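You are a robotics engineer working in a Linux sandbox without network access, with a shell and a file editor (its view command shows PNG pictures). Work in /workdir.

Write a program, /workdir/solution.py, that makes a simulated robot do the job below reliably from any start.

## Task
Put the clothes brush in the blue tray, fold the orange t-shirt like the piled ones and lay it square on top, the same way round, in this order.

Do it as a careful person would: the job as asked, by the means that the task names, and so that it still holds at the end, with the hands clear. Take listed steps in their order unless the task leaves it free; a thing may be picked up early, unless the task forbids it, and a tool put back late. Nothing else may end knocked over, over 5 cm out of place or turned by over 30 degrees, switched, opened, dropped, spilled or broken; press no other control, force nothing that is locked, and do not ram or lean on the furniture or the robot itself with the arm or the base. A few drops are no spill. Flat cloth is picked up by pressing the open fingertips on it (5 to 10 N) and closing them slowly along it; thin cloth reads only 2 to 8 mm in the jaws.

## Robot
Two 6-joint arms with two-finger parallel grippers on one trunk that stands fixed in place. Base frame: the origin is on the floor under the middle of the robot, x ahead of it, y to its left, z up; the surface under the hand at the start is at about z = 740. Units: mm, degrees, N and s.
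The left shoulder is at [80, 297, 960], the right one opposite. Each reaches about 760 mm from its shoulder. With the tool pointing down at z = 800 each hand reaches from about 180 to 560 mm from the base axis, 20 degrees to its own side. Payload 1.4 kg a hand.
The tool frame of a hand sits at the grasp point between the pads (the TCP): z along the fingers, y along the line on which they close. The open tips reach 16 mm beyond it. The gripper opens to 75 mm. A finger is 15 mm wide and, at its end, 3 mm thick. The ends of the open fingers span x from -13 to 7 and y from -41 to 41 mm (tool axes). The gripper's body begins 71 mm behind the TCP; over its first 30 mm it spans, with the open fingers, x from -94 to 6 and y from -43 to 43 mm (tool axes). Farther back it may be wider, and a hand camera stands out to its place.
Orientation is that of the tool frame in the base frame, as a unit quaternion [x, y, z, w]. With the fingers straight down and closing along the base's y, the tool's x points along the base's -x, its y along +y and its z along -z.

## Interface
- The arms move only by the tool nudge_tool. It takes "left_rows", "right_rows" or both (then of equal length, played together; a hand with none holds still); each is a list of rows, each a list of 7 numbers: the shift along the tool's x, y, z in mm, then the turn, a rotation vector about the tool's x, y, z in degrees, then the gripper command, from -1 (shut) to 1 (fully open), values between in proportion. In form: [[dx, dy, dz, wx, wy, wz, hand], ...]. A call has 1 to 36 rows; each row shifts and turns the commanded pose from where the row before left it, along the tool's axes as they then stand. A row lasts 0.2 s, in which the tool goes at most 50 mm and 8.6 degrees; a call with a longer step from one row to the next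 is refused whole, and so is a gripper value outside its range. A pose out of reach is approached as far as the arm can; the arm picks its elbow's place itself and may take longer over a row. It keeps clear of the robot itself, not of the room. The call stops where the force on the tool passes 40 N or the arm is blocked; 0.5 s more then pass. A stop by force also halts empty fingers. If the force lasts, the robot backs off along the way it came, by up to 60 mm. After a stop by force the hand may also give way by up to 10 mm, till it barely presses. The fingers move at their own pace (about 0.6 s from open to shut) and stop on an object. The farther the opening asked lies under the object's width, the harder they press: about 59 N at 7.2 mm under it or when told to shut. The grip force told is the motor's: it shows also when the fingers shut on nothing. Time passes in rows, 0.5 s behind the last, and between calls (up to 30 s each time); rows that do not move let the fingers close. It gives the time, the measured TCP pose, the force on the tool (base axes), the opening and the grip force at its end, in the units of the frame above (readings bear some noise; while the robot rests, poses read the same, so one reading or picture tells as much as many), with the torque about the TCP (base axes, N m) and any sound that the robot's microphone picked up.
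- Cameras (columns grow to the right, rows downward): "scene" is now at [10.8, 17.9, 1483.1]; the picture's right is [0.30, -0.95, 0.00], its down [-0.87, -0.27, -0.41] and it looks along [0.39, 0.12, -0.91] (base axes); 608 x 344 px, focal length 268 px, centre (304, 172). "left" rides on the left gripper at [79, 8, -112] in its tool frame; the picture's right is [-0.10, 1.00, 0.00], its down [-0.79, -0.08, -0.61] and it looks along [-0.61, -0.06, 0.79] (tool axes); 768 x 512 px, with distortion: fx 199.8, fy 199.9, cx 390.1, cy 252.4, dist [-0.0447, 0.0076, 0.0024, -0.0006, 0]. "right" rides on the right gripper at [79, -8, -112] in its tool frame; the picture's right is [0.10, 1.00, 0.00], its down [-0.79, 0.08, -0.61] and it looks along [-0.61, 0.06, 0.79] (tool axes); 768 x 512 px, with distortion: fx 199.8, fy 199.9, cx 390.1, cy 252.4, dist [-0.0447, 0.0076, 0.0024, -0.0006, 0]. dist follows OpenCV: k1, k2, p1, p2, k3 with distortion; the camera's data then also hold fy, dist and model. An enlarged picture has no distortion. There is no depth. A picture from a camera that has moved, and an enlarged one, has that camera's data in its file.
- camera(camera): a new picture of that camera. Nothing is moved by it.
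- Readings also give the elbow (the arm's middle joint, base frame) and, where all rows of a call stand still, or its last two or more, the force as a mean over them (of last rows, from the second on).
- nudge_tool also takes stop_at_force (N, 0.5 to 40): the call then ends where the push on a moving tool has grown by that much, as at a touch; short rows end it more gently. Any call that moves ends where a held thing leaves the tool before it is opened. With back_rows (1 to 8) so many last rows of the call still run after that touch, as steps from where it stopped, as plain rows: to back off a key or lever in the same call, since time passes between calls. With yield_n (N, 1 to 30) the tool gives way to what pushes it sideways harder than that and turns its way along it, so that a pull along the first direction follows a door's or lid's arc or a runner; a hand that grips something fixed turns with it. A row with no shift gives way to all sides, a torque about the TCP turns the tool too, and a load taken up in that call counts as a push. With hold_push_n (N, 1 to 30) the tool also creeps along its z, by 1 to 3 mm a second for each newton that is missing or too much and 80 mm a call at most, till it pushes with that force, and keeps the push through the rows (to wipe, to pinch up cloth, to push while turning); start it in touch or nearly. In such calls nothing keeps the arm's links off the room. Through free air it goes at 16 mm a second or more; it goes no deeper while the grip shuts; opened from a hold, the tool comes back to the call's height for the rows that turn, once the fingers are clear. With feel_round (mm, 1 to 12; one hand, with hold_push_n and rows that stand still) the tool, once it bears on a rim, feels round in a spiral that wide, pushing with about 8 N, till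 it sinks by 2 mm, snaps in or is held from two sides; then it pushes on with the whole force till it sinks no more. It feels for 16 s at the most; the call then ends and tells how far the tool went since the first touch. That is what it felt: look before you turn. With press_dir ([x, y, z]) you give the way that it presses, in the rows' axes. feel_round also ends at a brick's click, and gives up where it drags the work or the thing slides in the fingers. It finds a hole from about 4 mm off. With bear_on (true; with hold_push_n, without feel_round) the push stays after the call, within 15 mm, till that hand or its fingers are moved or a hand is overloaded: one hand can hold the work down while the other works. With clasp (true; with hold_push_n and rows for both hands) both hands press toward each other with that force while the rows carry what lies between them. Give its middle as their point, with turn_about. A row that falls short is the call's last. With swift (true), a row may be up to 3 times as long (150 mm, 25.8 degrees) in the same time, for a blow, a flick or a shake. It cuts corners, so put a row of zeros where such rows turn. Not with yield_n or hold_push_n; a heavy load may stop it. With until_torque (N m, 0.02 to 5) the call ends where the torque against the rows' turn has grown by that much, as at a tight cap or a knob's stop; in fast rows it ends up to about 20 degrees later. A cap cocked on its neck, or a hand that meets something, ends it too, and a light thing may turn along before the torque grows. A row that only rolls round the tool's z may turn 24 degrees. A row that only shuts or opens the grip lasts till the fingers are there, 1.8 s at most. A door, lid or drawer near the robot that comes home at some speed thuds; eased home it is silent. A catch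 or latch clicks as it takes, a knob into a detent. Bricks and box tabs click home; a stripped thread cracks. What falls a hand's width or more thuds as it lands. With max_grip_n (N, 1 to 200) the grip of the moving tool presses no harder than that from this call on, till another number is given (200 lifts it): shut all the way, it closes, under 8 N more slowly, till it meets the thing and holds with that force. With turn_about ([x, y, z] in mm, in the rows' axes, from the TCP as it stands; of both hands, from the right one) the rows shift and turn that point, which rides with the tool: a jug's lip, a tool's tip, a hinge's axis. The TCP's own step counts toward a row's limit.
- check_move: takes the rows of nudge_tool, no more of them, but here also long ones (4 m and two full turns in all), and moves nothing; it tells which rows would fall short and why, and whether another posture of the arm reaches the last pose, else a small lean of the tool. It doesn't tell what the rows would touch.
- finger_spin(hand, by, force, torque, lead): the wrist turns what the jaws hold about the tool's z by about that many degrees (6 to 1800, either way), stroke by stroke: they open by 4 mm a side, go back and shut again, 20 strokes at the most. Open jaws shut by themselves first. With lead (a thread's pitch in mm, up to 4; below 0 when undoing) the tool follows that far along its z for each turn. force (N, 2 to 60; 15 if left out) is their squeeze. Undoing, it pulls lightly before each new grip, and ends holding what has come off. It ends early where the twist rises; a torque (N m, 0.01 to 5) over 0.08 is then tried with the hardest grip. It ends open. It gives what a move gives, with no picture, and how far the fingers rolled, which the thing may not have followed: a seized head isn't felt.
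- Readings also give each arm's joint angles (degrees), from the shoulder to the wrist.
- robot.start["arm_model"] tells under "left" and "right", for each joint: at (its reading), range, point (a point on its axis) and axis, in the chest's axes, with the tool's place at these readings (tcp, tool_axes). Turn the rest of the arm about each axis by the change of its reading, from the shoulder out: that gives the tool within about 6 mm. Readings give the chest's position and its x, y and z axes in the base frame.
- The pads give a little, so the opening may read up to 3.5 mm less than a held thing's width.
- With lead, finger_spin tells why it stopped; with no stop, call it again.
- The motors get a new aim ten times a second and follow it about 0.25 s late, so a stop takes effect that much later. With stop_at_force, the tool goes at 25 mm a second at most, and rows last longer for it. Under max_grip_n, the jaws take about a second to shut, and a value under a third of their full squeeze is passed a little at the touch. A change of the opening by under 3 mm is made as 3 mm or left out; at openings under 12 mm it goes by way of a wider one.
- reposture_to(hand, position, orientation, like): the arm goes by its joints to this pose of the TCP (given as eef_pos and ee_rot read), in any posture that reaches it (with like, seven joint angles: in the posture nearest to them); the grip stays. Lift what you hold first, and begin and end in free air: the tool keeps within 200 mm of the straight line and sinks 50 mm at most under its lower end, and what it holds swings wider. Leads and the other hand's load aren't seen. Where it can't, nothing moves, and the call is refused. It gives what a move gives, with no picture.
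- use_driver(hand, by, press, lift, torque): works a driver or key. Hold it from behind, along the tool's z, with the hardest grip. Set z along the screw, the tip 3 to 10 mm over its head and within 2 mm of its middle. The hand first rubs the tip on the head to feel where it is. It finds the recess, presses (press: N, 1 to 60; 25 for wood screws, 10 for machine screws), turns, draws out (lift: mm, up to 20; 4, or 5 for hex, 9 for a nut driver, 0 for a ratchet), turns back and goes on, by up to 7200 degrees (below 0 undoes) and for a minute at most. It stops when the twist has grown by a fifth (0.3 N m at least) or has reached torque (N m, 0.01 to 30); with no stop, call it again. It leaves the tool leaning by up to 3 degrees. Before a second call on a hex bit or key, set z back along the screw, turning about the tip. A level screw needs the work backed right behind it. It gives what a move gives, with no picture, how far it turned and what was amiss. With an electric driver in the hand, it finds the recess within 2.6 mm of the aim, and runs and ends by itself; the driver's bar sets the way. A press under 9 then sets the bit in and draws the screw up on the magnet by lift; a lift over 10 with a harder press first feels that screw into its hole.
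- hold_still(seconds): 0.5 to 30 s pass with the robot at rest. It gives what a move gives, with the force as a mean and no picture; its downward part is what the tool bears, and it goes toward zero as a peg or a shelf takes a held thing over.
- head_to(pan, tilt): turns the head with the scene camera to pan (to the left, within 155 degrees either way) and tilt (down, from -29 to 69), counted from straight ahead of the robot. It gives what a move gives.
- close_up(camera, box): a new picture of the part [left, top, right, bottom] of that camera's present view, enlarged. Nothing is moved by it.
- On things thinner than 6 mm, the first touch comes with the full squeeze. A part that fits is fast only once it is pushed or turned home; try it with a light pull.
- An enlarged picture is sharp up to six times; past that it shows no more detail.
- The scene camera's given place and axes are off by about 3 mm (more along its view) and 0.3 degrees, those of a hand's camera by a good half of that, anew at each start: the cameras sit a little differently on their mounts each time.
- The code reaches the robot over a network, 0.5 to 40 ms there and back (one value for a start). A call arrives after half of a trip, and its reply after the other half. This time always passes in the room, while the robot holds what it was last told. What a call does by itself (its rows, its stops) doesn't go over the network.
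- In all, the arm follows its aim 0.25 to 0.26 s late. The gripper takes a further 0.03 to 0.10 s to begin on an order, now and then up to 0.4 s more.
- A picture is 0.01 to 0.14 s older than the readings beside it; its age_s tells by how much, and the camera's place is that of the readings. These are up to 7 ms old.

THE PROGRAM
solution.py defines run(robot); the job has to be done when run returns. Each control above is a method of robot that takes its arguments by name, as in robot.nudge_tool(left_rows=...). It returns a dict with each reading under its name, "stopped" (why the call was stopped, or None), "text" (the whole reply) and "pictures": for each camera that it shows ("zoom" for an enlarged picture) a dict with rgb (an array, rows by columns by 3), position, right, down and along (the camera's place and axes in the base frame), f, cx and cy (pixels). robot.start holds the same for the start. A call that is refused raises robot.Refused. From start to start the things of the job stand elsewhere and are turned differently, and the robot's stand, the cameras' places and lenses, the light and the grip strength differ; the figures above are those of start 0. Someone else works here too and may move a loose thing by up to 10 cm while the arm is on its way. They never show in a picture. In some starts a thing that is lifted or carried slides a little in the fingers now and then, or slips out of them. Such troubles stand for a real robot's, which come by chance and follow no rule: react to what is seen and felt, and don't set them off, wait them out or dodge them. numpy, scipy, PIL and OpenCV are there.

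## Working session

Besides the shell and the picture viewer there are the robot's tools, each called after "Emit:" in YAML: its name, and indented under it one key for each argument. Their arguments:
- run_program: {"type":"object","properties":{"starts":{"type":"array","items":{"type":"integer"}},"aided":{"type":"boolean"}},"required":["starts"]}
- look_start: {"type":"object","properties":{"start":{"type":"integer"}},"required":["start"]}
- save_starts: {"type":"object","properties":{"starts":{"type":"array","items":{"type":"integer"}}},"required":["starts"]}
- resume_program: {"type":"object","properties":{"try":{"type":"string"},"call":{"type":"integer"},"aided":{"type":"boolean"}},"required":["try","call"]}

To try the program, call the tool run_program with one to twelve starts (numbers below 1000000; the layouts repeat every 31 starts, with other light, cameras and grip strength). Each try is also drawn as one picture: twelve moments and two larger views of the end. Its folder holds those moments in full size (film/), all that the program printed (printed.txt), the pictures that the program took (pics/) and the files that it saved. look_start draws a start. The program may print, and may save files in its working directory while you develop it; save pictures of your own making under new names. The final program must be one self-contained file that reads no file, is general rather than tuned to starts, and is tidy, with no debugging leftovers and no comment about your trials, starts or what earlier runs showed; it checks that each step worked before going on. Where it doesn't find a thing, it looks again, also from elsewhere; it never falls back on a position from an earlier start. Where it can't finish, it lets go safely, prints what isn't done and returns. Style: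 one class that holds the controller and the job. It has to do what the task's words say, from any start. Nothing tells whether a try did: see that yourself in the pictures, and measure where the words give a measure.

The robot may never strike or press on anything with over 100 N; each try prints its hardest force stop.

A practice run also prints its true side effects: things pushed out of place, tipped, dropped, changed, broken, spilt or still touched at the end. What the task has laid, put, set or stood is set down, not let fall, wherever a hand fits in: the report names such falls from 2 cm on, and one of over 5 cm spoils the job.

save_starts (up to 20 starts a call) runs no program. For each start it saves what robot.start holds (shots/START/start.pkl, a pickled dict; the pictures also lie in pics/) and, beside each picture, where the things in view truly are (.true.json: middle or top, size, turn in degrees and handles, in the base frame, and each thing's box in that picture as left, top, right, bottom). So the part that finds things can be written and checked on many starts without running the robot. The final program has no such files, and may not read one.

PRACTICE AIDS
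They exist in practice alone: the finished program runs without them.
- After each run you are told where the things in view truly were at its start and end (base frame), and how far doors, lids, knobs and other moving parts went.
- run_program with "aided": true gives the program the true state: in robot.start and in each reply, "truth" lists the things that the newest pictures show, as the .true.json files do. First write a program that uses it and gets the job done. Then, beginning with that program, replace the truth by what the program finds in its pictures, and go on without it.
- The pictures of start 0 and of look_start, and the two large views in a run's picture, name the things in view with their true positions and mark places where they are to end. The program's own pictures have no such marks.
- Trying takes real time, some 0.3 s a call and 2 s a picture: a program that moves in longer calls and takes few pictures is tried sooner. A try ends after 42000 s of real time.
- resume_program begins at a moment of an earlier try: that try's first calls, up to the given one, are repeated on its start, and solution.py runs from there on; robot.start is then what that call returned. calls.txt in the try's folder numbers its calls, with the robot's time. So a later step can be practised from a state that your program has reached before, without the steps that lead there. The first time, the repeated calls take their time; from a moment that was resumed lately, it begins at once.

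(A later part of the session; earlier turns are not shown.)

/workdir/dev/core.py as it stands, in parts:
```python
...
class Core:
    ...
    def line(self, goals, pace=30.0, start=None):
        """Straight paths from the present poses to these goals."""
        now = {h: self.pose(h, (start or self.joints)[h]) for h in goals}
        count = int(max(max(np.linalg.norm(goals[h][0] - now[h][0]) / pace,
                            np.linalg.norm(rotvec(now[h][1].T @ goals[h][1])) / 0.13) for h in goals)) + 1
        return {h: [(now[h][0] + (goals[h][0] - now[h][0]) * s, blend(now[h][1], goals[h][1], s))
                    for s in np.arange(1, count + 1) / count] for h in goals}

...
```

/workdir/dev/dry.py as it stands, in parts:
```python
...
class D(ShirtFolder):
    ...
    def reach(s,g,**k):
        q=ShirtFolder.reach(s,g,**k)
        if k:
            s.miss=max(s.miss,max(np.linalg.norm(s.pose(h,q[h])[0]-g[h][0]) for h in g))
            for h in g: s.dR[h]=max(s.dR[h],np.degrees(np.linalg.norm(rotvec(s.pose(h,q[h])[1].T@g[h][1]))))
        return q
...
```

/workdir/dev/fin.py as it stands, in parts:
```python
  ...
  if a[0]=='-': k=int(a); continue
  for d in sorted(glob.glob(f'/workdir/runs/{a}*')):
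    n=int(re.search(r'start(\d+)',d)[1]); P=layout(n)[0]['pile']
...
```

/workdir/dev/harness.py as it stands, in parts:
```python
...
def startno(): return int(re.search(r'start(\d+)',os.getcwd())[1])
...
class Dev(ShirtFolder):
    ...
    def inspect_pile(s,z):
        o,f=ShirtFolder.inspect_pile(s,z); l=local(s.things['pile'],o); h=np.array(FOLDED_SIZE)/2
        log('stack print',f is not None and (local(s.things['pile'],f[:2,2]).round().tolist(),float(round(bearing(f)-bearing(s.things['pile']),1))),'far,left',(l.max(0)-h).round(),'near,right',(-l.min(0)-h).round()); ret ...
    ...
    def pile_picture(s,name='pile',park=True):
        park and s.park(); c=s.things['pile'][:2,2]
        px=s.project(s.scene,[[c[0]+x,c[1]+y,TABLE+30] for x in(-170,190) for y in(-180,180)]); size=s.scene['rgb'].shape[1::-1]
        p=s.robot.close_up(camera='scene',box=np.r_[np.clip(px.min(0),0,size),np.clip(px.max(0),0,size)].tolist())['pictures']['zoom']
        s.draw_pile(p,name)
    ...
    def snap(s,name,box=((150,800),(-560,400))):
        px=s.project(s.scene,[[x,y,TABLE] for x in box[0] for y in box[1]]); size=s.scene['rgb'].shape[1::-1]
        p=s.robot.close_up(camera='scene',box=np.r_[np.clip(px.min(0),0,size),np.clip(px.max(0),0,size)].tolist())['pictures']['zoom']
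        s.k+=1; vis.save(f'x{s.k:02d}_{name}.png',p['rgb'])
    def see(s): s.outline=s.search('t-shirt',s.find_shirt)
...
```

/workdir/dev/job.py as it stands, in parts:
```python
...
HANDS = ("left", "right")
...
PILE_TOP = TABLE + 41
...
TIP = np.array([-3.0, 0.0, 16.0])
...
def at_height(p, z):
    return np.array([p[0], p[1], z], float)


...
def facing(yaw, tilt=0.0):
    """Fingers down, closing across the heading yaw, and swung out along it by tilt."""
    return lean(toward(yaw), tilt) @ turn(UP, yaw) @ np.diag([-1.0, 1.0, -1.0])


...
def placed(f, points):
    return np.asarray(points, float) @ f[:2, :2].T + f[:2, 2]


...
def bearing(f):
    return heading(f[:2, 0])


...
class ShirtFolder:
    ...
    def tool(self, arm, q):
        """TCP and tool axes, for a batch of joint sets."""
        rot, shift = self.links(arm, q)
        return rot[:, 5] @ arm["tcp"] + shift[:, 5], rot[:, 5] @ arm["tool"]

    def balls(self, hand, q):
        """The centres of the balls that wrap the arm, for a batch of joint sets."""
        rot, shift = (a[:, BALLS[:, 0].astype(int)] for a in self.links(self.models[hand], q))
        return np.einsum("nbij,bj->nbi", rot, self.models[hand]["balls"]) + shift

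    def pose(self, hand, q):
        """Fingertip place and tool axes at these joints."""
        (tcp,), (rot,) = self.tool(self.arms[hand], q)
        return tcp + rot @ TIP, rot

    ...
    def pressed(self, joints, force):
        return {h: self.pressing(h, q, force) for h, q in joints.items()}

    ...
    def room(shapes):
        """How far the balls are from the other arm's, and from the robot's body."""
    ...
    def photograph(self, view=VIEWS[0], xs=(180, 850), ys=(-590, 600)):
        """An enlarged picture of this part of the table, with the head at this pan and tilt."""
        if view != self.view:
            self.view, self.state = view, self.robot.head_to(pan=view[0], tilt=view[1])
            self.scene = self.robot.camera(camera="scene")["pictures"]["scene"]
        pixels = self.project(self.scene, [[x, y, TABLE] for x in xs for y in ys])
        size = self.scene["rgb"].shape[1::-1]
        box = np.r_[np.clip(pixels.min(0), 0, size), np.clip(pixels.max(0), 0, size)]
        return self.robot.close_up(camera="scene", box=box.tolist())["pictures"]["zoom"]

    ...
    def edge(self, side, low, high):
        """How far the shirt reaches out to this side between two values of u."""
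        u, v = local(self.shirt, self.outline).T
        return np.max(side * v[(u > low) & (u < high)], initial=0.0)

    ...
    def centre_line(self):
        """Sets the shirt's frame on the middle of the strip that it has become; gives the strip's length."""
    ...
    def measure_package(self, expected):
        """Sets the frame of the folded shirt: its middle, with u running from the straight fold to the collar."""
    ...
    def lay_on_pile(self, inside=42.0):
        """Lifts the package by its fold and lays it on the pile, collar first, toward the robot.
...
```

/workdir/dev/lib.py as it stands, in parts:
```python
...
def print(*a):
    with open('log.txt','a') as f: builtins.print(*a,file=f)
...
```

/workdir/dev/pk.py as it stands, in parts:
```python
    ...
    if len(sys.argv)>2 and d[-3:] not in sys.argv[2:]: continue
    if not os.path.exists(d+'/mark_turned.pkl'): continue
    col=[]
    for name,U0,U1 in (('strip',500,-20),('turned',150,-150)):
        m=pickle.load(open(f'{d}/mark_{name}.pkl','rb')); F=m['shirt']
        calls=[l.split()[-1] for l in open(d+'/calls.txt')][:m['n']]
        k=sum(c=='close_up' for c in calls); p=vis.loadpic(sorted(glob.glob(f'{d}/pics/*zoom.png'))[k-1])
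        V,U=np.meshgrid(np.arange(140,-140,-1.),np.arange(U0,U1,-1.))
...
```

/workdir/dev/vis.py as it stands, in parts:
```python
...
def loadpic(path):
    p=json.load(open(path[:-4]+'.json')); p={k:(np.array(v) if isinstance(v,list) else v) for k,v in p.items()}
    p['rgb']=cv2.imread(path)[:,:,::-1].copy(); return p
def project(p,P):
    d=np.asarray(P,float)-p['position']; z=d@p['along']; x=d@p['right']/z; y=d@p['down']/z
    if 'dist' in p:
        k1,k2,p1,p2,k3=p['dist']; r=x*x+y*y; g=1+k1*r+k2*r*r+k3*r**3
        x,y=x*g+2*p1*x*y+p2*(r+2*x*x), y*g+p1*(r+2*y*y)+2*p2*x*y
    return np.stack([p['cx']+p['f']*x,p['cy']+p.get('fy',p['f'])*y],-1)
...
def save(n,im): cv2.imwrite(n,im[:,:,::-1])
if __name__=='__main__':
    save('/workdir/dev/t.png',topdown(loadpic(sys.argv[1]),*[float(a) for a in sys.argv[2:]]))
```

View /workdir/dev/t.png

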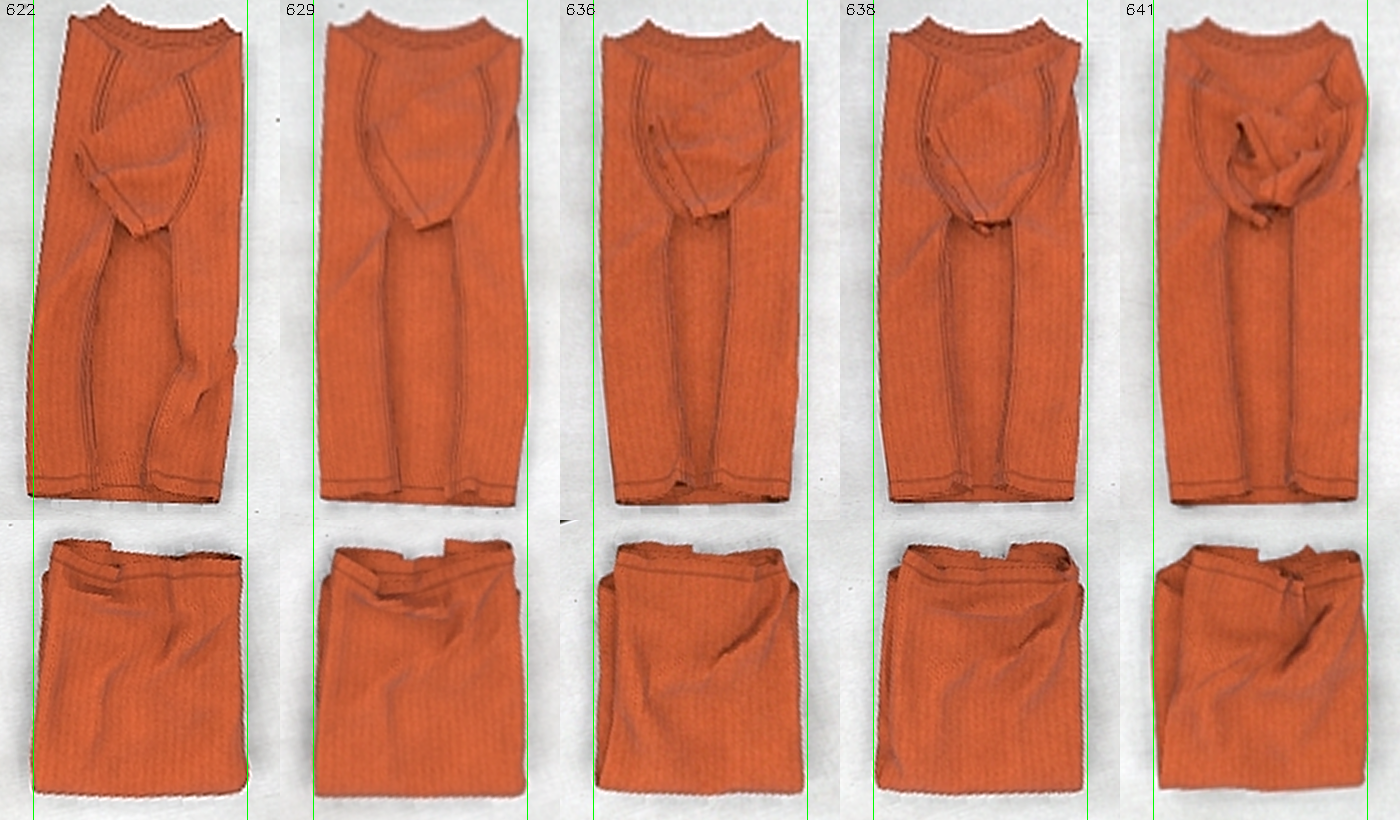

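```bash
cd /workdir/runs; for s in 622 638 629 636 641; do echo == $s; sed -n '/MARK turned/,$p' 047_start$s/log.txt | cut -c1-200; done; ls 047_start638 047_start638/film
```

```text
== 622
MARK turned 104
stack print ([-36.0, 9.0], 0.5) far,left [-11.   7.] near,right [  3. -13.]
106 [240.2/1135] pinch  | l [519 108 756] z[-0.1  -0.59 -0.8 ] F[1 0 6] w46.6 | r [489 -36 752] z[ 0.01  0.45 -0.89] F[-1 -1  6] w47.0
sight left [514. 107.] [-7. 10.]
sight right [485. -34.] [-11.  -5.]
110 [243.2/1175] pinch  | l [508 115 753] z[-0.12 -0.6  -0.79] F[-2  0  9] w46.6 | r [477 -39 749] z[ 0.    0.46 -0.89] F[ 1 -1  8] w46.8
111 [255.4/1321] gather  | l [503 115 751] z[-0.14 -0.61 -0.78] F[1 0 9] w3.6 | r [473 -36 749] z[-0.01  0.48 -0.88] F[ 0 -2  9] w8.2
112 [261.6/1386] lay_on_pile  | l [ 440 -336 1042] z[ 0.32 -0.94 -0.14] F[-2  3 -1] w3.2 | r [ 440 -492 1045] z[ 0.39  0.2  -0.9 ] F[-5  7 -6] w7.0
113 [265.8/1428] lay_on_pile  | l [ 219 -341  821] z[ 0.03 -0.69 -0.73] F[-3 10  0] w3.2 | r [ 212 -499  811] z[-0.11  0.44 -0.89] F[ 2 -3  0] w7.2
114 [268.3/1457] lay_on_pile  | l [ 191 -322  793] z[-0.19 -0.64 -0.75] F[ 1 -5  1] w35.2 | r [ 191 -514  802] z[-0.52  0.35 -0.78] F[-2  4  4] w35.2
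115 [270.5/1476] release  | l [ 204 -280  868] z[-0.2  -0.62 -0.76] F[ 4 -8  1] w35.2 | r [ 221 -540  878] z[-0.45  0.18 -0.88] F[-2  3 -1] w35.2
116 [277.9/1480] park  | l [307 579 946] z[ 0.14  0.15 -0.98] F[5 4 1] w75.0 | r [ 309 -557  945] z[ 0.12 -0.07 -0.99] F[ 5 -5  2] w75.0
stack print ([-23.0, -19.0], -6.5) far,left [ 3. 30.] near,right [ 6. 16.]
== 638
MARK turned 104
stack print ([-32.0, 15.0], -0.4) far,left [-8.  7.] near,right [  6. -13.]
106 [254.4/1137] pinch  | l [513  86 753] z[-0.16 -0.57 -0.81] F[-2  0  5] w46.5 | r [471 -48 747] z[ 0.03  0.45 -0.89] F[ 1 -1  4] w46.9
sight left [509.  84.] [-3. 10.]
sight right [469. -46.] [-12.  -0.]
110 [256.9/1166] pinch  | l [507  91 751] z[-0.18 -0.58 -0.79] F[ 4  1 10] w46.5 | r [458 -47 745] z[ 0.02  0.46 -0.89] F[ 3 -1  7] w46.9
111 [269.3/1312] gather  | l [499  92 751] z[-0.2  -0.59 -0.78] F[-1  1  9] w7.3 | r [453 -45 746] z[ 0.    0.47 -0.88] F[ 0 -2  8] w8.0
112 [275.1/1373] lay_on_pile  | l [ 483 -334 1033] z[ 0.41 -0.91 -0.04] F[0 1 2] w6.6 | r [ 482 -479 1036] z[ 0.42  0.21 -0.88] F[ 4 -3  3] w7.3
113 [279.1/1415] lay_on_pile  | l [ 264 -348  815] z[ 0.08 -0.72 -0.69] F[-2  5  1] w6.6 | r [ 263 -493  811] z[-0.14  0.44 -0.89] F[0 1 1] w7.0
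114 [281.5/1443] lay_on_pile  | l [ 225 -326  790] z[ 0.04 -0.61 -0.79] F[-3 10 -1] w34.6 | r [ 225 -516  796] z[-0.13  0.44 -0.89] F[ 2 -2  1] w35.3
115 [283.6/1460] release  | l [ 218 -289  869] z[ 0.04 -0.6  -0.8 ] F[ 2 -8  0] w34.6 | r [ 231 -544  885] z[-0.1   0.38 -0.92] F[ 1  0 -2] w35.0
116 [291.1/1464] park  | l [310 555 945] z[ 0.17  0.13 -0.98] F[ 0 -1 -1] w74.5 | r [ 305 -563  941] z[ 0.11 -0.09 -0.99] F[ 2 -1  0] w74.9
stack print ([-22.0, -15.0], -6.1) far,left [ 3. 30.] near,right [9. 5.]
== 629
MARK turned 105
stack print ([-31.0, 13.0], -0.2) far,left [-9.  6.] near,right [  2. -13.]
107 [244.9/1129] pinch  | l [507  78 754] z[-0.15 -0.57 -0.8 ] F[-1  1  7] w46.8 | r [470 -45 747] z[ 0.01  0.45 -0.89] F[-2 -1  4] w47.0
sight left [504.  78.] [-5.  5.]
sight right [467. -42.] [-6.  3.]
111 [247.5/1164] pinch  | l [500  80 752] z[-0.17 -0.58 -0.79] F[ 5  0 11] w46.8 | r [460 -42 745] z[ 0.    0.46 -0.89] F[ 1 -2  8] w46.8
112 [264.5/1370] gather  | l [495  79 751] z[-0.19 -0.6  -0.78] F[ 0  1 10] w6.7 | r [458 -40 745] z[-0.01  0.48 -0.88] F[-1  0  6] w7.1
113 [270.1/1428] lay_on_pile  | l [ 442 -320 1037] z[ 0.32 -0.92 -0.23] F[-3  5  0] w6.1 | r [ 446 -446 1042] z[ 0.37  0.22 -0.9 ] F[-2  2 -2] w6.5
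114 [274.2/1476] lay_on_pile  | l [ 222 -337  821] z[ 0.05 -0.66 -0.74] F[0 2 2] w4.4 | r [ 223 -463  810] z[-0.15  0.44 -0.89] F[0 0 2] w6.5
115 [276.7/1505] lay_on_pile  | l [ 200 -328  806] z[-0.27 -0.68 -0.68] F[-3  6  2] w34.6 | r [ 195 -480  798] z[-0.33  0.42 -0.84] F[-2  4  3] w35.7
116 [278.9/1526] release  | l [ 206 -278  862] z[-0.31 -0.62 -0.72] F[ 4 -9  0] w34.6 | r [ 215 -507  882] z[-0.29  0.34 -0.89] F[-3  3 -2] w35.5
117 [286.4/1529] park  | l [309 569 946] z[ 0.16  0.14 -0.98] F[3 2 0] w74.5 | r [ 308 -550  940] z[ 0.09 -0.1  -0.99] F[ 3 -4  1] w74.5
stack print ([-26.0, -1.0], -0.9) far,left [-5. 20.] near,right [ 5. 10.]
== 636
MARK turned 104
stack print ([-31.0, 14.0], 0.0) far,left [-10.   6.] near,right [  6. -14.]
106 [264.4/1163] pinch  | l [506  87 749] z[-0.18 -0.56 -0.81] F[-1  0  3] w47.0 | r [464 -46 748] z[-0.    0.47 -0.88] F[-1  0  5] w46.6
sight left [505.  84.] [-2.  6.]
sight right [460. -46.] [-5.  3.]
110 [267.0/1194] pinch  | l [503  89 747] z[-0.19 -0.57 -0.8 ] F[ 3 -1  8] w46.8 | r [456 -43 746] z[-0.02  0.48 -0.88] F[-1 -1  8] w46.6
111 [274.9/1287] gather  | l [497  90 746] z[-0.22 -0.57 -0.8 ] F[0 1 7] w6.5 | r [451 -41 745] z[-0.04  0.49 -0.87] F[0 0 7] w7.3
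112 [281.5/1352] lay_on_pile  | l [ 496 -343 1040] z[ 0.44 -0.89  0.15] F[ 0 -1  2] w3.8 | r [ 499 -477 1037] z[ 0.44  0.21 -0.87] F[ 2 -1  1] w6.5
113 [285.8/1399] lay_on_pile  | l [ 280 -349  822] z[ 0.09 -0.76 -0.65] F[ 0 -1  1] w3.8 | r [ 281 -490  810] z[-0.17  0.45 -0.88] F[1 1 1] w6.5
114 [288.7/1429] lay_on_pile  | l [ 236 -325  774] z[ 0.03 -0.64 -0.77] F[ 0  0 -1] w34.9 | r [ 242 -509  794] z[-0.17  0.46 -0.87] F[ 3 -2  0] w35.7
115 [290.8/1446] release  | l [ 231 -292  869] z[ 0.03 -0.64 -0.77] F[ 3 -8  0] w34.9 | r [ 250 -541  882] z[-0.12  0.37 -0.92] F[ 3 -5 -1] w35.7
116 [298.3/1451] park  | l [326 554 941] z[ 0.17  0.08 -0.98] F[2 4 0] w74.8 | r [ 313 -549  939] z[ 0.1  -0.06 -0.99] F[ 2 -2  2] w74.5
stack print ([-19.0, -16.0], -1.0) far,left [-7. 12.] near,right [ 9. -3.]
== 641
MARK turned 100
stack print ([-31.0, 11.0], -0.2) far,left [-9.  4.] near,right [  8. -11.]
102 [225.8/1017] pinch  | l [493 102 751] z[-0.03 -0.6  -0.8 ] F[2 0 6] w46.7 | r [481 -24 744] z[-0.    0.43 -0.9 ] F[ 1 -1  4] w46.9
sight left [490. 100.] [-11.   8.]
sight right [480. -25.] [1. 4.]
106 [228.4/1049] pinch  | l [480 108 750] z[-0.04 -0.6  -0.8 ] F[1 0 9] w46.7 | r [477 -23 742] z[-0.02  0.43 -0.9 ] F[2 0 6] w46.9
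107 [235.7/1133] gather  | l [475 106 749] z[-0.06 -0.61 -0.79] F[1 0 9] w7.6 | r [474 -21 742] z[-0.03  0.44 -0.9 ] F[0 0 7] w8.5
108 [241.5/1190] lay_on_pile  | l [ 496 -283 1031] z[ 0.3  -0.91 -0.29] F[ 6 -5  2] w7.1 | r [ 501 -411 1028] z[ 0.35  0.32 -0.88] F[-6  4 -3] w7.6
109 [245.5/1235] lay_on_pile  | l [ 284 -273  805] z[-0.04 -0.61 -0.79] F[ 4 -7  0] w7.1 | r [ 289 -401  809] z[-0.    0.44 -0.9 ] F[ 2 -1  1] w7.6
110 [247.8/1266] lay_on_pile  | l [ 248 -250  798] z[-0.03 -0.61 -0.79] F[ 1 -2  0] w35.2 | r [ 246 -419  794] z[-0.01  0.44 -0.9 ] F[1 2 0] w34.5
111 [250.0/1286] release  | l [ 247 -211  888] z[-0.04 -0.6  -0.8 ] F[ 2 -7  0] w35.2 | r [ 246 -446  888] z[-0.01  0.45 -0.89] F[ 1 -1 -1] w34.5
112 [256.0/1289] park  | l [313 552 940] z[ 0.08  0.11 -0.99] F[ 0  0 -1] w75.0 | r [ 313 -544  934] z[ 0.11 -0.07 -0.99] F[-2  2 -2] w74.5
stack print ([-19.0, -11.0], -4.8) far,left [ 3. 16.] near,right [11.  6.]
047_start638:
c05_move_brush.png
c06_move_brush.png
c09_pinch.png
c11_pinch.png
c14_pinch.png
c16_pinch.png
c19_pinch.png
c25_pinch.png
calls.txt
film
film.png
h09_left.png
h11_left.png
h14_left.png
h16_left.png
h19_left.png
h19_right.png
h25_left.png
h25_right.png
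log.txt
mark_flat.pkl
mark_half.pkl
mark_strip.pkl
mark_turned.pkl
pics
printed.txt
sight_left.pkl
sight_right.pkl
solution.py
x01_run.png
x02_calibrate.png
x03_calibrate.png
x04_stow_brush.png
x07_stow_brush.png
x08_measure_shirt.png
x10_fold_side.png
x12_fold_side.png
x13_move_shirt.png
x15_fold_side.png
x17_fold_side.png
x18_move_shirt.png
x20_collar_drag.png
x21_fold_in_half.png
x22_turn_round.png
x24_print.png
x26_stack_shirt.png
x28_print.png
x29_pile.png

047_start638/film:
00_0s.png
01_19s.png
02_40s.png
03_52s.png
04_70s.png
05_94s.png
06_117s.png
07_145s.png
08_176s.png
09_205s.png
10_248s.png
11_291s.png
```

```bash
cd /workdir/dev; cat full.py; cat lg.sh; cat row.py; cat dry.py | head -70; cat > ../solution.py <<'EOF'
import sys; sys.path.insert(0,'/workdir/dev')
from harness import *
def run(robot):
    st=startno(); c=Dev(robot,(f'047_start{st}','turned')); c.see()
    play=c.play
    def shot(n):
        P=c.things['pile']; c.snap(n,((200,760),(P[1,2]-330,P[1,2]+170)))
    def p(steps,gaps=None):
        if len(steps)==17 and gaps is None and traceback.extract_stack()[-2].name=='lay_on_pile':
            shot('far'); cuts=[2,4,7,11]
            for a,b in zip([0]+cuts,cuts+[17]): play(steps[a:b]); shot('cut')
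        else: play(steps,gaps)
    c.play=p
    c.lay_on_pile(); c.inspect_pile(PILE_TOP+12); c.pile_picture()
EOF
```

```text
import sys; sys.path.insert(0,'/workdir/dev')
from harness import *
def run(robot):
    c=Dev(robot); c.run(); c.pile_picture(park=True)
# lg.sh RUN : short logs
for d in /workdir/runs/$1_*; do echo "== $(basename $d) $(cat $d/printed.txt | head -3)"; grep -E "^(${2:-shirt|sight|package|packframe|SETBACK|TOP|stack| +!})" $d/log.txt | sed -e 's/\. / /g; s/\.\]/]/g; s/  */ /g; s/, /,/g' | cut -c1-130; done
import sys,glob,cv2,numpy as np,os
# row.py run starts pattern x0 x1 y0 y1 scale [cols]: the maps (x 170..800, y -560..560) of each start, one row a start
run,starts,pat=sys.argv[1],sys.argv[2],sys.argv[3].split(','); x0,x1,y0,y1=map(int,sys.argv[4:8]); sc=float(sys.argv[8]); cols=int(sys.argv[9]) if len(sys.argv)>9 else 0
ds=sorted(glob.glob(f'/workdir/runs/{run}_start*')) if starts=='all' else [d for s in starts.split(',') for r in run.split(',') for d in glob.glob(f'/workdir/runs/{r}_start{s}')]
rows=[]; H,W=int((x1-x0)*sc),int((y1-y0)*sc)
for d in ds:
    r=[]
    fs=[]
    for p in pat:
        last=p.endswith('$'); g=sorted(glob.glob(f'{d}/x*{p.rstrip("$")}*.png')); fs+=g[-1:] if last else g
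    for f in sorted(set(fs)):
        im=cv2.imread(f)
        if im.shape[:2]==(630,1120): im=im[800-x1:800-x0,560-y1:560-y0]
        im=np.clip(im*(205/np.percentile(im,92)),0,255).astype(np.uint8)
        k=min(H/im.shape[0],W/im.shape[1]); im=cv2.resize(im,(min(W,round(im.shape[1]*k)),min(H,round(im.shape[0]*k))),interpolation=cv2.INTER_AREA); im=np.pad(im,((0,H-im.shape[0]),(0,W-im.shape[1]),(0,0)))
        cv2.putText(im,os.path.basename(d).replace('_start',':')+' '+os.path.basename(f)[1:9],(3,12),0,0.42,(0,0,0),1); r.append(im)
    rows.append(r)
if cols: a=[i for r in rows for i in r]; rows=[a[i:i+cols] for i in range(0,len(a),cols)]
n=max(map(len,rows)); cv2.imwrite('/workdir/dev/t.png',np.vstack([np.hstack(r+[np.zeros((H,W,3),np.uint8)]*(n-len(r))) for r in rows]))
"""offline stand-in for the robot: plays rows exactly, to see what the planner does"""
import pickle,numpy as np,json,traceback
from job import *
class Rob:
    start=pickle.load(open('/workdir/shots/0/start.pkl','rb'))
    class Refused(Exception): pass
class D(ShirtFolder):
    verbose=False; lim=(4,25,-5,30)
    def plan(s,w,start=None,**k):
        st=ShirtFolder.plan(s,w,start,**k)
        if 'margin' not in k and w:
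            s.miss=max(s.miss,max(np.linalg.norm(s.pose(h,q[h])[0]-g[h][0]) for q,g in zip(st,w) for h in g))
            for h in w[0]: s.dR[h]=max(s.dR[h],max(np.degrees(np.linalg.norm(rotvec(s.pose(h,q[h])[1].T@g[h][1]))) for q,g in zip(st,w)))
        return st
    def reach(s,g,**k):
        q=ShirtFolder.reach(s,g,**k)
        if k:
            s.miss=max(s.miss,max(np.linalg.norm(s.pose(h,q[h])[0]-g[h][0]) for h in g))
            for h in g: s.dR[h]=max(s.dR[h],np.degrees(np.linalg.norm(rotvec(s.pose(h,q[h])[1].T@g[h][1]))))
        return q
    def __init__(s):
        s.miss=0; s.dR=dict(left=0,right=0); ShirtFolder.__init__(s,Rob()); s.joints.update(s.rest); s.rows=0; s.name=''
        for h in HANDS: s.aim[h]=[a[0] for a in s.tool(s.models[h],s.rest[h])]
    def play(s,steps,gaps=None):
        rows,ends=s.rows_for(steps,gaps if isinstance(gaps,list) else [gaps]*len(steps)); worst=99; jump=0
        for st in steps:
            jump=max(jump,max(np.degrees(np.abs(st[h]-s.joints[h])).max() for h in st))
            s.joints.update(st); worst=min(worst,s.room({h:s.balls(h,s.joints[h]) for h in HANDS}).min())
        s.aim.update(ends[-1][0]); s.state=dict(s.state,left_grip_width=3,right_grip_width=38); s.rows+=len(ends)
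        fr=[x.name for x in traceback.extract_stack()[:-1] if x.name not in('attempt','<module>')]
        if s.verbose or s.miss>s.lim[0] or max(s.dR.values())>s.lim[1] or worst<s.lim[2] or jump>s.lim[3]:
            print(f"   {s.name} {'/'.join(fr[-2:])}: rows {len(ends)} room {worst:.0f} miss {s.miss:.0f} dR {s.dR['left']:.0f}/{s.dR['right']:.0f} jump {jump:.0f}")
        s.miss=0; s.dR=dict(left=0,right=0)
    def moved(s,*a): return False
    def shortfall(s): return {h:np.zeros(3) for h in HANDS}
    def collar_drag(s,e): return e
    def sight_error(s,*a): return np.zeros(2)
def poly(P,F):
    P=np.array(P,float); P=np.vstack([P,P[:1]])
    return placed(F,np.vstack([np.linspace(a,b,int(np.linalg.norm(a-b))+1) for a,b in zip(P,P[1:])]))
def flat(F):
    P=np.array([(0,0),(0,182),(291,185),(281,222),(380,275),(492,56),(477,0)],float); return poly(np.vstack([P,P[-2:0:-1]*[1,-1]]),F)
def rect(F,u0,u1,w=210): return poly([(u0,w/2),(u1,w/2),(u1,-w/2),(u0,-w/2)],F)
def truth(n):
    T={}
    for f in ('scene','left','right'):
        for t in json.load(open(f'/workdir/shots/{n%31}/pics/000_{f}.true.json'))['things']:
            if t['name']=='folded club shirt' and t['centre'][2]<765: t['name']='lower'
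            T.setdefault(t['name'],t)
    return T
def layout(n):
    T=truth(n); o={}
    o['brush']=frame(T['clothes brush']['centre'][:2],wrapped(T['clothes brush']['yaw'],180))
    o['tray']=frame(T['tee tray']['top'][:2],wrapped(T['tee tray']['yaw'],180))
    p=T.get('folded club shirt') or T['lower']; o['pile']=frame(p['centre'][:2],wrapped(p['yaw']+90,180))
    c=np.array(T['orange t-shirt']['own_corners'])[:,:2]; return o,frame((c[0]+c[1])/2,heading(c[1]-c[0])-90)
```

Emit:
resume_program:
  try: "047_start638"
  call: 104

```text
start 638: the program ran to its end; ended at 294 s after 24 calls; force stops 0; side effects: none; picture: runs/048_start638/film.png
truly, at the start (base frame, mm): clothes brush middle [426.0, -173.0, 757.0], turned -28.0 degrees; tee tray top [612.0, -322.0, 744.0], turned -96.0 degrees; orange t-shirt middle [500.0, 72.0, 742.0], its own corners (two of the hem, then the upper outer ends) [[252.0, -126.0, 742.0], [229.0, 238.0, 743.0], [609.0, 354.0, 743.0], [644.0, -193.0, 743.0]], the middle of its top edge [724.0, 86.0, 742.0], 100% lying open; folded club shirt middle [356.0, -413.0, 771.0], turned -88.0 degrees; folded club shirt middle [355.0, -420.0, 750.0], turned -90.0 degrees; blue tray middle [612.0, -322.0, 751.0], turned -96.0 degrees; paper tape roll middle [274.0, 410.0, 752.0], turned -90.0 degrees
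truly, at the end (base frame, mm): clothes brush middle [624.0, -314.0, 761.0], turned -98.0 degrees; tee tray top [612.0, -322.0, 744.0], turned -96.0 degrees; orange t-shirt middle [349.0, -417.0, 793.0], its own corners (two of the hem, then the upper outer ends) [[473.0, -319.0, 791.0], [470.0, -457.0, 788.0], [385.0, -378.0, 794.0], [417.0, -431.0, 790.0]], the middle of its top edge [467.0, -423.0, 789.0], 29% lying open; folded club shirt middle [356.0, -413.0, 771.0], turned -88.0 degrees; folded club shirt middle [355.0, -420.0, 750.0], turned -90.0 degrees; paper tape roll middle [274.0, 410.0, 752.0], turned -90.0 degrees; remote middle [299.0, -770.0, 749.0], turned -10.0 degrees; preamp middle [439.0, -780.0, 751.0], turned -98.0 degrees; mailer left inner wall middle [356.0, -891.0, 741.0], turned to 0.0 degrees (shut 90.0, open 0.0); badge carton middle [664.0, -570.0, 770.0], turned -90.0 degrees; mailer left wall top middle [356.0, -925.0, 741.0], turned to 0.0 degrees (shut 90.0, open 0.0); blue tray middle [612.0, -322.0, 751.0], turned -96.0 degrees
truly, parts that move: mailer left inner wall turns from 90 (shut) to 0 (open) degrees: 0 at the start, 0 to 0 on the way, 0 at the end; room door lever turns from 0 (shut) to 40 (open) degrees: -0 at the start, -0 to -0 on the way, -0 at the end; mailer left wall top turns from 90 (shut) to 0 (open) degrees: 0 at the start, 0 to 0 on the way, 0 at the end
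```

```bash
cd /workdir/dev; ls ../runs/048_start638; cat ../runs/048_start638/log.txt | cut -c1-190; python row.py 048 638 far,cut,pile 0 400 0 450 1 4
```

```text
c02_pinch.png
calls.txt
film
film.png
h02_left.png
h02_right.png
log.txt
pics
printed.txt
solution.py
x01_see.png
x03_far.png
x04_cut.png
x05_cut.png
x06_cut.png
x07_cut.png
x08_cut.png
x10_print.png
x11_pile.png
package [383.  45.] -17.5 [251. 206.] fill 0.914
106 [254.4/18] p  | l [513  86 754] z[-0.16 -0.57 -0.81] F[-2  1  7] w46.5 | r [472 -47 747] z[ 0.03  0.45 -0.89] F[ 0 -1  5] w46.9
sight left [510.  84.] [-3. 11.]
sight right [469. -46.] [-13.  -1.]
110 [256.9/55] p  | l [506  92 752] z[-0.18 -0.58 -0.79] F[-4  1 10] w46.5 | r [457 -48 745] z[ 0.02  0.45 -0.89] F[ 0 -1  7] w46.9
111 [269.1/214] p  | l [499  93 751] z[-0.2  -0.59 -0.78] F[-2  0 10] w7.7 | r [451 -45 745] z[-0.    0.48 -0.88] F[ 0 -1  7] w8.4
112 [274.9/280] p  | l [ 480 -335 1034] z[ 0.4  -0.91 -0.04] F[-6 10 -2] w4.2 | r [ 483 -477 1036] z[ 0.42  0.21 -0.88] F[-5  5 -3] w7.3
114 [276.1/291] p  | l [ 478 -334 1015] z[ 0.39 -0.91 -0.09] F[-7  9 -1] w4.2 | r [ 478 -480 1014] z[ 0.36  0.22 -0.9 ] F[ 3 -2  2] w7.3
116 [277.2/305] p  | l [ 433 -337  966] z[ 0.31 -0.9  -0.31] F[-2  4 -1] w4.2 | r [ 432 -482  979] z[ 0.23  0.25 -0.94] F[ 3 -3  0] w7.3
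118 [278.3/318] p  | l [ 373 -341  936] z[ 0.21 -0.86 -0.46] F[-1  3 -1] w4.2 | r [ 372 -487  941] z[ 0.08  0.3  -0.95] F[ 7 -5  1] w7.3
120 [279.7/334] p  | l [ 311 -346  906] z[ 0.15 -0.8  -0.58] F[ 2 -4  1] w3.8 | r [ 309 -493  889] z[-0.1   0.4  -0.91] F[0 0 1] w7.3
122 [281.4/363] p  | l [ 266 -350  818] z[ 0.09 -0.72 -0.68] F[-3  8  1] w3.8 | r [ 263 -496  811] z[-0.14  0.44 -0.89] F[2 1 2] w7.3
124 [283.9/393] p  | l [ 226 -329  789] z[ 0.05 -0.62 -0.79] F[ 2 -6  0] w35.0 | r [ 227 -522  796] z[-0.13  0.43 -0.9 ] F[ 1 -1  2] w35.3
125 [286.2/414] p  | l [ 219 -290  869] z[ 0.05 -0.6  -0.8 ] F[  3 -10   1] w35.0 | r [ 231 -545  884] z[-0.1   0.38 -0.92] F[ 1 -2 -2] w35.3
126 [293.4/418] p  | l [311 555 945] z[ 0.18  0.13 -0.98] F[2 3 0] w74.9 | r [ 304 -561  941] z[ 0.11 -0.09 -0.99] F[ 1 -2  0] w74.9
stack print ([-23.0, -9.0], -0.8) far,left [ 4. 17.] near,right [9. 2.]
```

View /workdir/dev/t.png

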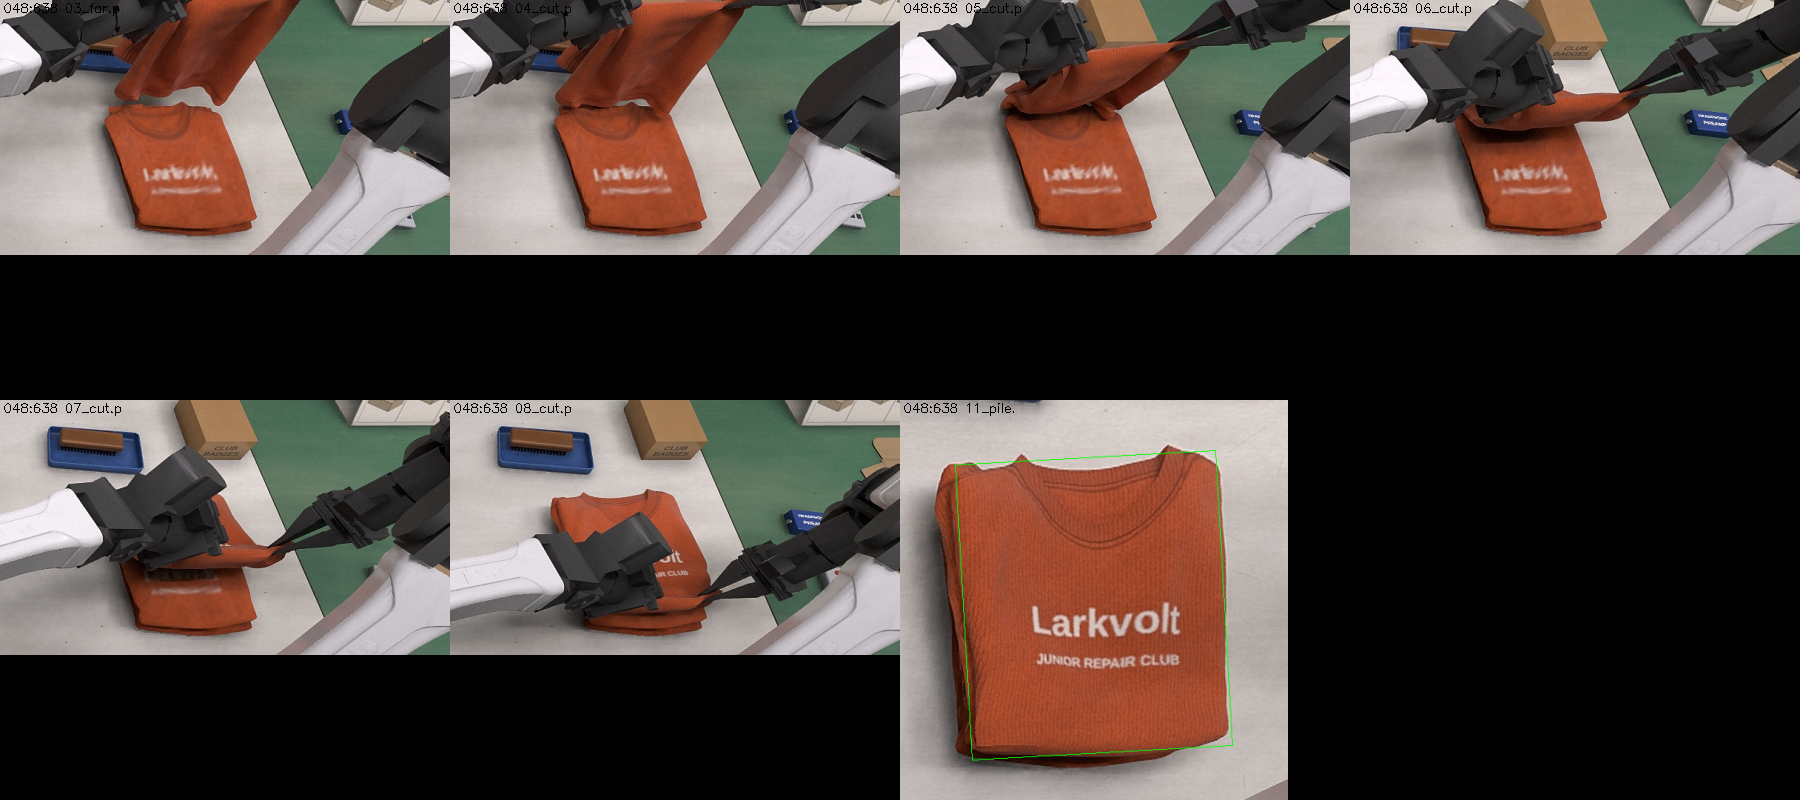

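```bash
cd /workdir/dev; cat > t12.py <<'EOF'
from dry import *
import sys,glob
def load(run,name):
    m=pickle.load(open(f'/workdir/runs/{run}/mark_{name}.pkl','rb'))
    c=D()
    for k in ('aim','joints','shirt','outline','front','things','cuffs','rest','arms','models'): setattr(c,k,m[k])
    return c
if __name__=='__main__':
  for st in (639,638,622):
    c=load(f'047_start{st}','strip'); c.centre_line(); ahead=bearing(c.shirt)
    across = {"left": c.edge(1, 10, 30) - 20, "right": 20 - c.edge(-1, 10, 30)}
    tilts = {"left": -15, "right": 25}
    g={h:(at_height(placed(c.shirt,[12,a]),741),facing(ahead+90,tilts[h])) for h,a in across.items()}
    q=c.reach(g,level=True,force=7)
    print(st,across)
    for h in HANDS:
        p,R=c.pose(h,q[h]); t,Rn=c.tool(c.models[h],q[h]); print(h,g[h][0].round(),p.round(),R[:,2].round(2),R[:,1].round(2),'nominal',(t[0]+Rn[0]@TIP).round(),Rn[0][:,2].round(2),np.degrees(q[h]).round())
    for qq in (q,c.pressed(q,7)):
        r=c.room({h:c.balls(h,qq[h]) for h in HANDS})[0]; i=np.argsort(r)[:4]; print([(divmod(int(k),19),round(r[k])) for k in i])
EOF
python t12.py; sed -n '/MARK strip/,$p' ../runs/047_start639/log.txt | cut -c1-260 | head -12
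cat > hk.py <<'EOF'
# hk.py RUN : package after the half fold and after the twist
import vis,glob,sys,re,os,pickle
from dry import *
ims=[]
for d in sorted(sum((glob.glob(f'/workdir/runs/{a}*') for a in sys.argv[1:]),[])):
    if not os.path.exists(d+'/mark_turned.pkl'): continue
    col=[]
    for name in ('half','turned'):
        m=pickle.load(open(f'{d}/mark_{name}.pkl','rb')); c=D.__new__(D); c.outline=m['outline']; c.measure_package(bearing(m['shirt'])); F=c.shirt
        calls=[l.split()[-1] for l in open(d+'/calls.txt')][:m['n']]
        k=sum(c=='close_up' for c in calls); p=vis.loadpic(sorted(glob.glob(f'{d}/pics/*zoom.png'))[k-1])
        V,U=np.meshgrid(np.arange(130,-130,-1.),np.arange(145,-140,-1.))
        px=vis.project(p,np.concatenate([placed(F,np.stack([U,V],-1)),U[...,None]*0+748],-1)).astype(np.float32)-.5
        im=cv2.remap(p['rgb'],px[...,0],px[...,1],cv2.INTER_CUBIC); w=np.percentile(im.reshape(-1,3),93,axis=0); im=np.clip(im*(245/w),0,255).astype(np.uint8)
        for v in(-107,107): cv2.line(im,(130+v,0),(130+v,999),(0,255,0))
        col.append(im)
    im=np.vstack(col); cv2.putText(im,d[-3:],(5,14),0,.5,(0,0,0),1); ims.append(im)
cols=min(len(ims),7); ims+=[ims[0]*0]*(-len(ims)%cols)
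vis.save('/workdir/dev/t.png',np.vstack([np.hstack(ims[i:i+cols]) for i in range(0,len(ims),cols)]))
EOF
python hk.py 047
```

```text
639 {'left': np.float64(69.82381599661898), 'right': np.float64(-71.3131952179087)}
left [256. 149. 741.] [253. 137. 742.] [-0.33  0.21 -0.92] [0.15 0.97 0.17] nominal [240. 114. 733.] [-0.22  0.13 -0.97] [ 40.  40. 112.  42.  88.  27.]
right [254.   8. 741.] [255.  16. 738.] [ 0.03 -0.46 -0.89] [-1.   -0.03 -0.02] nominal [258.  23. 745.] [ 0.03 -0.47 -0.88] [ 67.  75.  46.  85. 102. -26.]
[((13, 11), -9), ((6, 6), -3), ((14, 17), -3), ((7, 6), -3)]
[((13, 11), -7), ((15, 11), -4), ((14, 18), -2), ((8, 7), -1)]
638 {'left': np.float64(72.16349312741649), 'right': np.float64(-74.00721146553649)}
left [269. 150. 741.] [269. 150. 741.] [-0.01 -0.26 -0.97] [-1.    0.03  0.  ] nominal [270. 157. 741.] [-0.04 -0.25 -0.97] [ 15.  21. 147.  11.  75. 102.]
right [265.   4. 741.] [265.   4. 741.] [ 0.01  0.42 -0.91] [-1.    0.03  0.  ] nominal [268.  20. 743.] [ 0.01  0.45 -0.9 ] [ 53.  31. 123.   4.  75. -34.]
[((12, 9), 34), ((12, 18), 36), ((12, 17), 38), ((20, 10), 50)]
[((12, 9), 37), ((20, 10), 41), ((20, 12), 46), ((19, 7), 47)]
622 {'left': np.float64(77.63297771894315), 'right': np.float64(-78.0167182710024)}
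left [250. 168. 741.] [250. 168. 741.] [-0.02 -0.26 -0.97] [-1.    0.08  0.  ] nominal [251. 162. 739.] [-0.06 -0.29 -0.95] [ 13.  21. 151.   9.  73. 100.]
right [239.  13. 741.] [239.  13. 741.] [ 0.03  0.42 -0.91] [-1.    0.07  0.  ] nominal [236.  15. 740.] [ 0.05  0.43 -0.9 ] [ 58.  28. 129.  -1.  80. -23.]
[((20, 10), 14), ((20, 12), 26), ((20, 6), 34), ((20, 7), 34)]
[((20, 10), 7), ((20, 12), 19), ((20, 6), 24), ((20, 7), 27)]
MARK strip 81
82 [172.4/694] pinch  | l [320 177 857] z[-0.13 -0.16 -0.98] F[ 4 -2 -1] w29.6 | r [359 -65 864] z[ 0.13 -0.43 -0.9 ] F[ 1 -1  0] w30.2
      ! left hand out of reach, approached as far as the arm can: row 19 (row 19: the arm would meet the other arm; short by 6.0 mm and 2.0 degrees)
      ! right hand out of reach, approached as far as the arm can: row 19 (row 19: the arm would meet the other arm; short by 9.0 mm and 3.0 degrees)
83 [174.2/695] pinch  | l [275 146 817] z[-0.22 -0.3  -0.93] F[ 3  0 -1] w29.6 | r [292   0 826] z[ 0.28 -0.19 -0.94] F[-1 -4  1] w30.2
      ! left hand out of reach, approached as far as the arm can: row 6 (row 6: the arm would meet the other arm; short by 8.0 mm and 5.0 degrees)
      ! right hand out of reach, approached as far as the arm can: row 6 (row 6: the arm would meet the other arm; short by 9.0 mm and 4.0 degrees)
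84 [174.8/695] pinch stopped in row 1 (left hand): the arm was blocked (arm near the other arm); the commanded pose is now the measured one | l [275 146 817] z[-0.21 -0.3  -0.93] F[0 0 0] w29.6 | r [292   0 825] z[ 0.27 -0.19 -0.94] F[0 0 1] w30.2
      ! left hand out of reach, approached as far as the arm can: row 1 (row 1: the arm would meet the other arm; short by 8.0 mm and 4.0 degrees)
      ! right hand out of reach, approached as far as the arm can: row 1 (row 1: the arm would meet the other arm; short by 10.0 mm and 4.0 degrees)
      ! stopped in row 1 (left hand): the arm was blocked (arm near the other arm); the commanded pose is now the measured one
SETBACK lay_hem_on_collar stopped in row 1 (left hand): the arm was blocked (arm near the other arm); the commanded pose is now the measured one
```

View /workdir/dev/t.png

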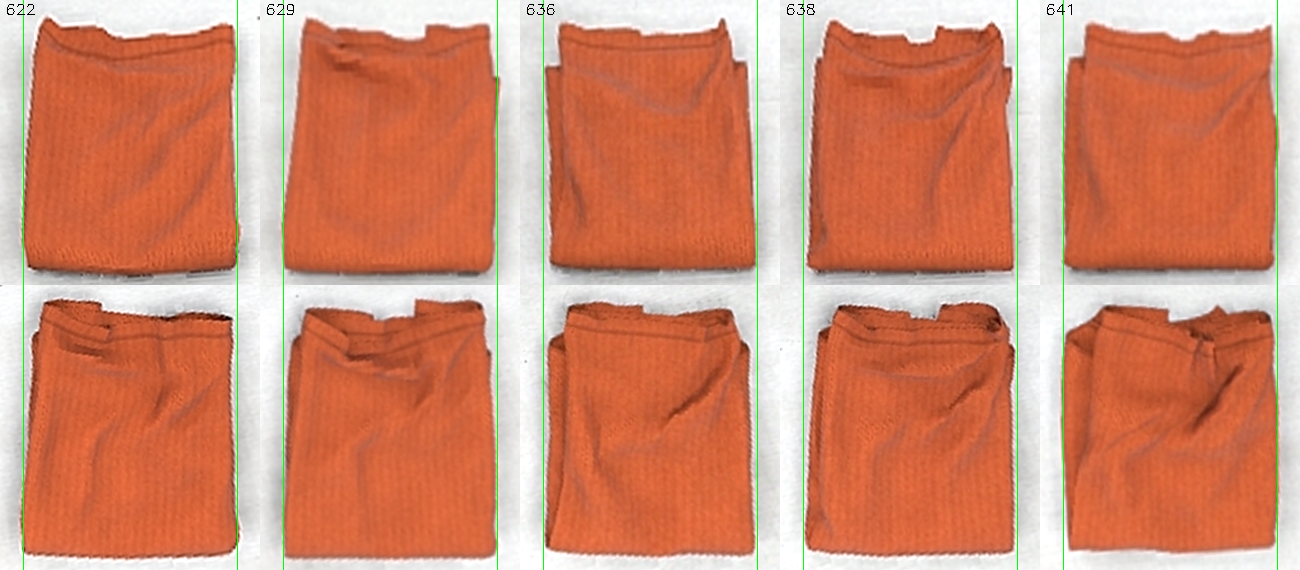

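```bash
cd /workdir/dev; cat t1.py; cat t11.py; cat ed.py; nproc
```

```text
from dry import *
import sys
for n in map(int,sys.argv[1:]):
    c=D(); c.things,F=layout(n); print(n,F[:2,2].round(),c.things['pile'][:2,2])
    c.name='brush'; c.move_brush({'brush':0,'tray':0}); c.park()
    c.search=lambda *a:flat(F)
    def side(s):
        c.outline=flat(c.shirt); c.name=f'hem{s}'
        c.flip(s,placed(c.shirt,[24,s*170]),[24,s*(2*HEM_LINE[s]-170)],0,0,0.8); c.park(); c.name=f'sleeve{s}'
        u,v=c.cuffs[s]; c.flip(s,placed(c.shirt,[u-35,v-s*33]),[u,2*s*SLEEVE_LINE[s]-v],35,-25,0.65); c.park(); c.shirt=frame([-6,0],0)@c.shirt
        if s<0: c.outline=poly([(0,90),(485,105),(485,-105),(0,-90)],c.shirt)
        c.name='slide'
    def follow(m): c.shirt=m@c.shirt; c.outline=placed(m,c.outline); c.park(); print('   slid to',c.shirt[:2,2].round())
    def half(): c.name='half'; c.lay_hem_on_collar(); c.park()
    c.follow_shirt=follow; c.fold_side=side; c.fold_in_half=half; c.fold_shirt()
    goal=np.array([max(365,c.front+150),max(40,c.things['pile'][1,2]+312)]); P=placed(c.shirt,[250,0]); c.name='twist'
    c.slide({'left':(P,heading((P+goal)/2-c.shoulder('left'))+105)},frame(goal,-210)@frame(-P,0),-210,120); c.park()
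    for a in (170,185):
        c.shirt=frame(goal,a); c.outline=rect(c.shirt,-125,125); c.name=f'carry{a}'; c.lay_on_pile(); c.park()
from dry import *
import sys
for n in map(int,sys.argv[1:]):
    c=D(); c.lim=(4,25,0,30); c.things,F=layout(n); print(n); c.search=lambda *a:(c.park(),flat(F))[1]; c.sighting=lambda h:0; c.fit_arm=lambda h,S:(c.models[h],1)
    for h in HANDS: c.name=h; c.calibrate(h)
    c.park(); print('  rows',c.rows)
class Ed:
    def __init__(s,f): s.f=f; s.s=open(f).read()
    def rep(s,a,b): assert a in s.s,a; s.s=s.s.replace(a,b)
    def between(s,a,b,new): i=s.s.index(a); j=s.s.index(b,i); s.s=s.s[:i]+new+s.s[j:]
    def save(s): open(s.f,'w').write(s.s)
2
```

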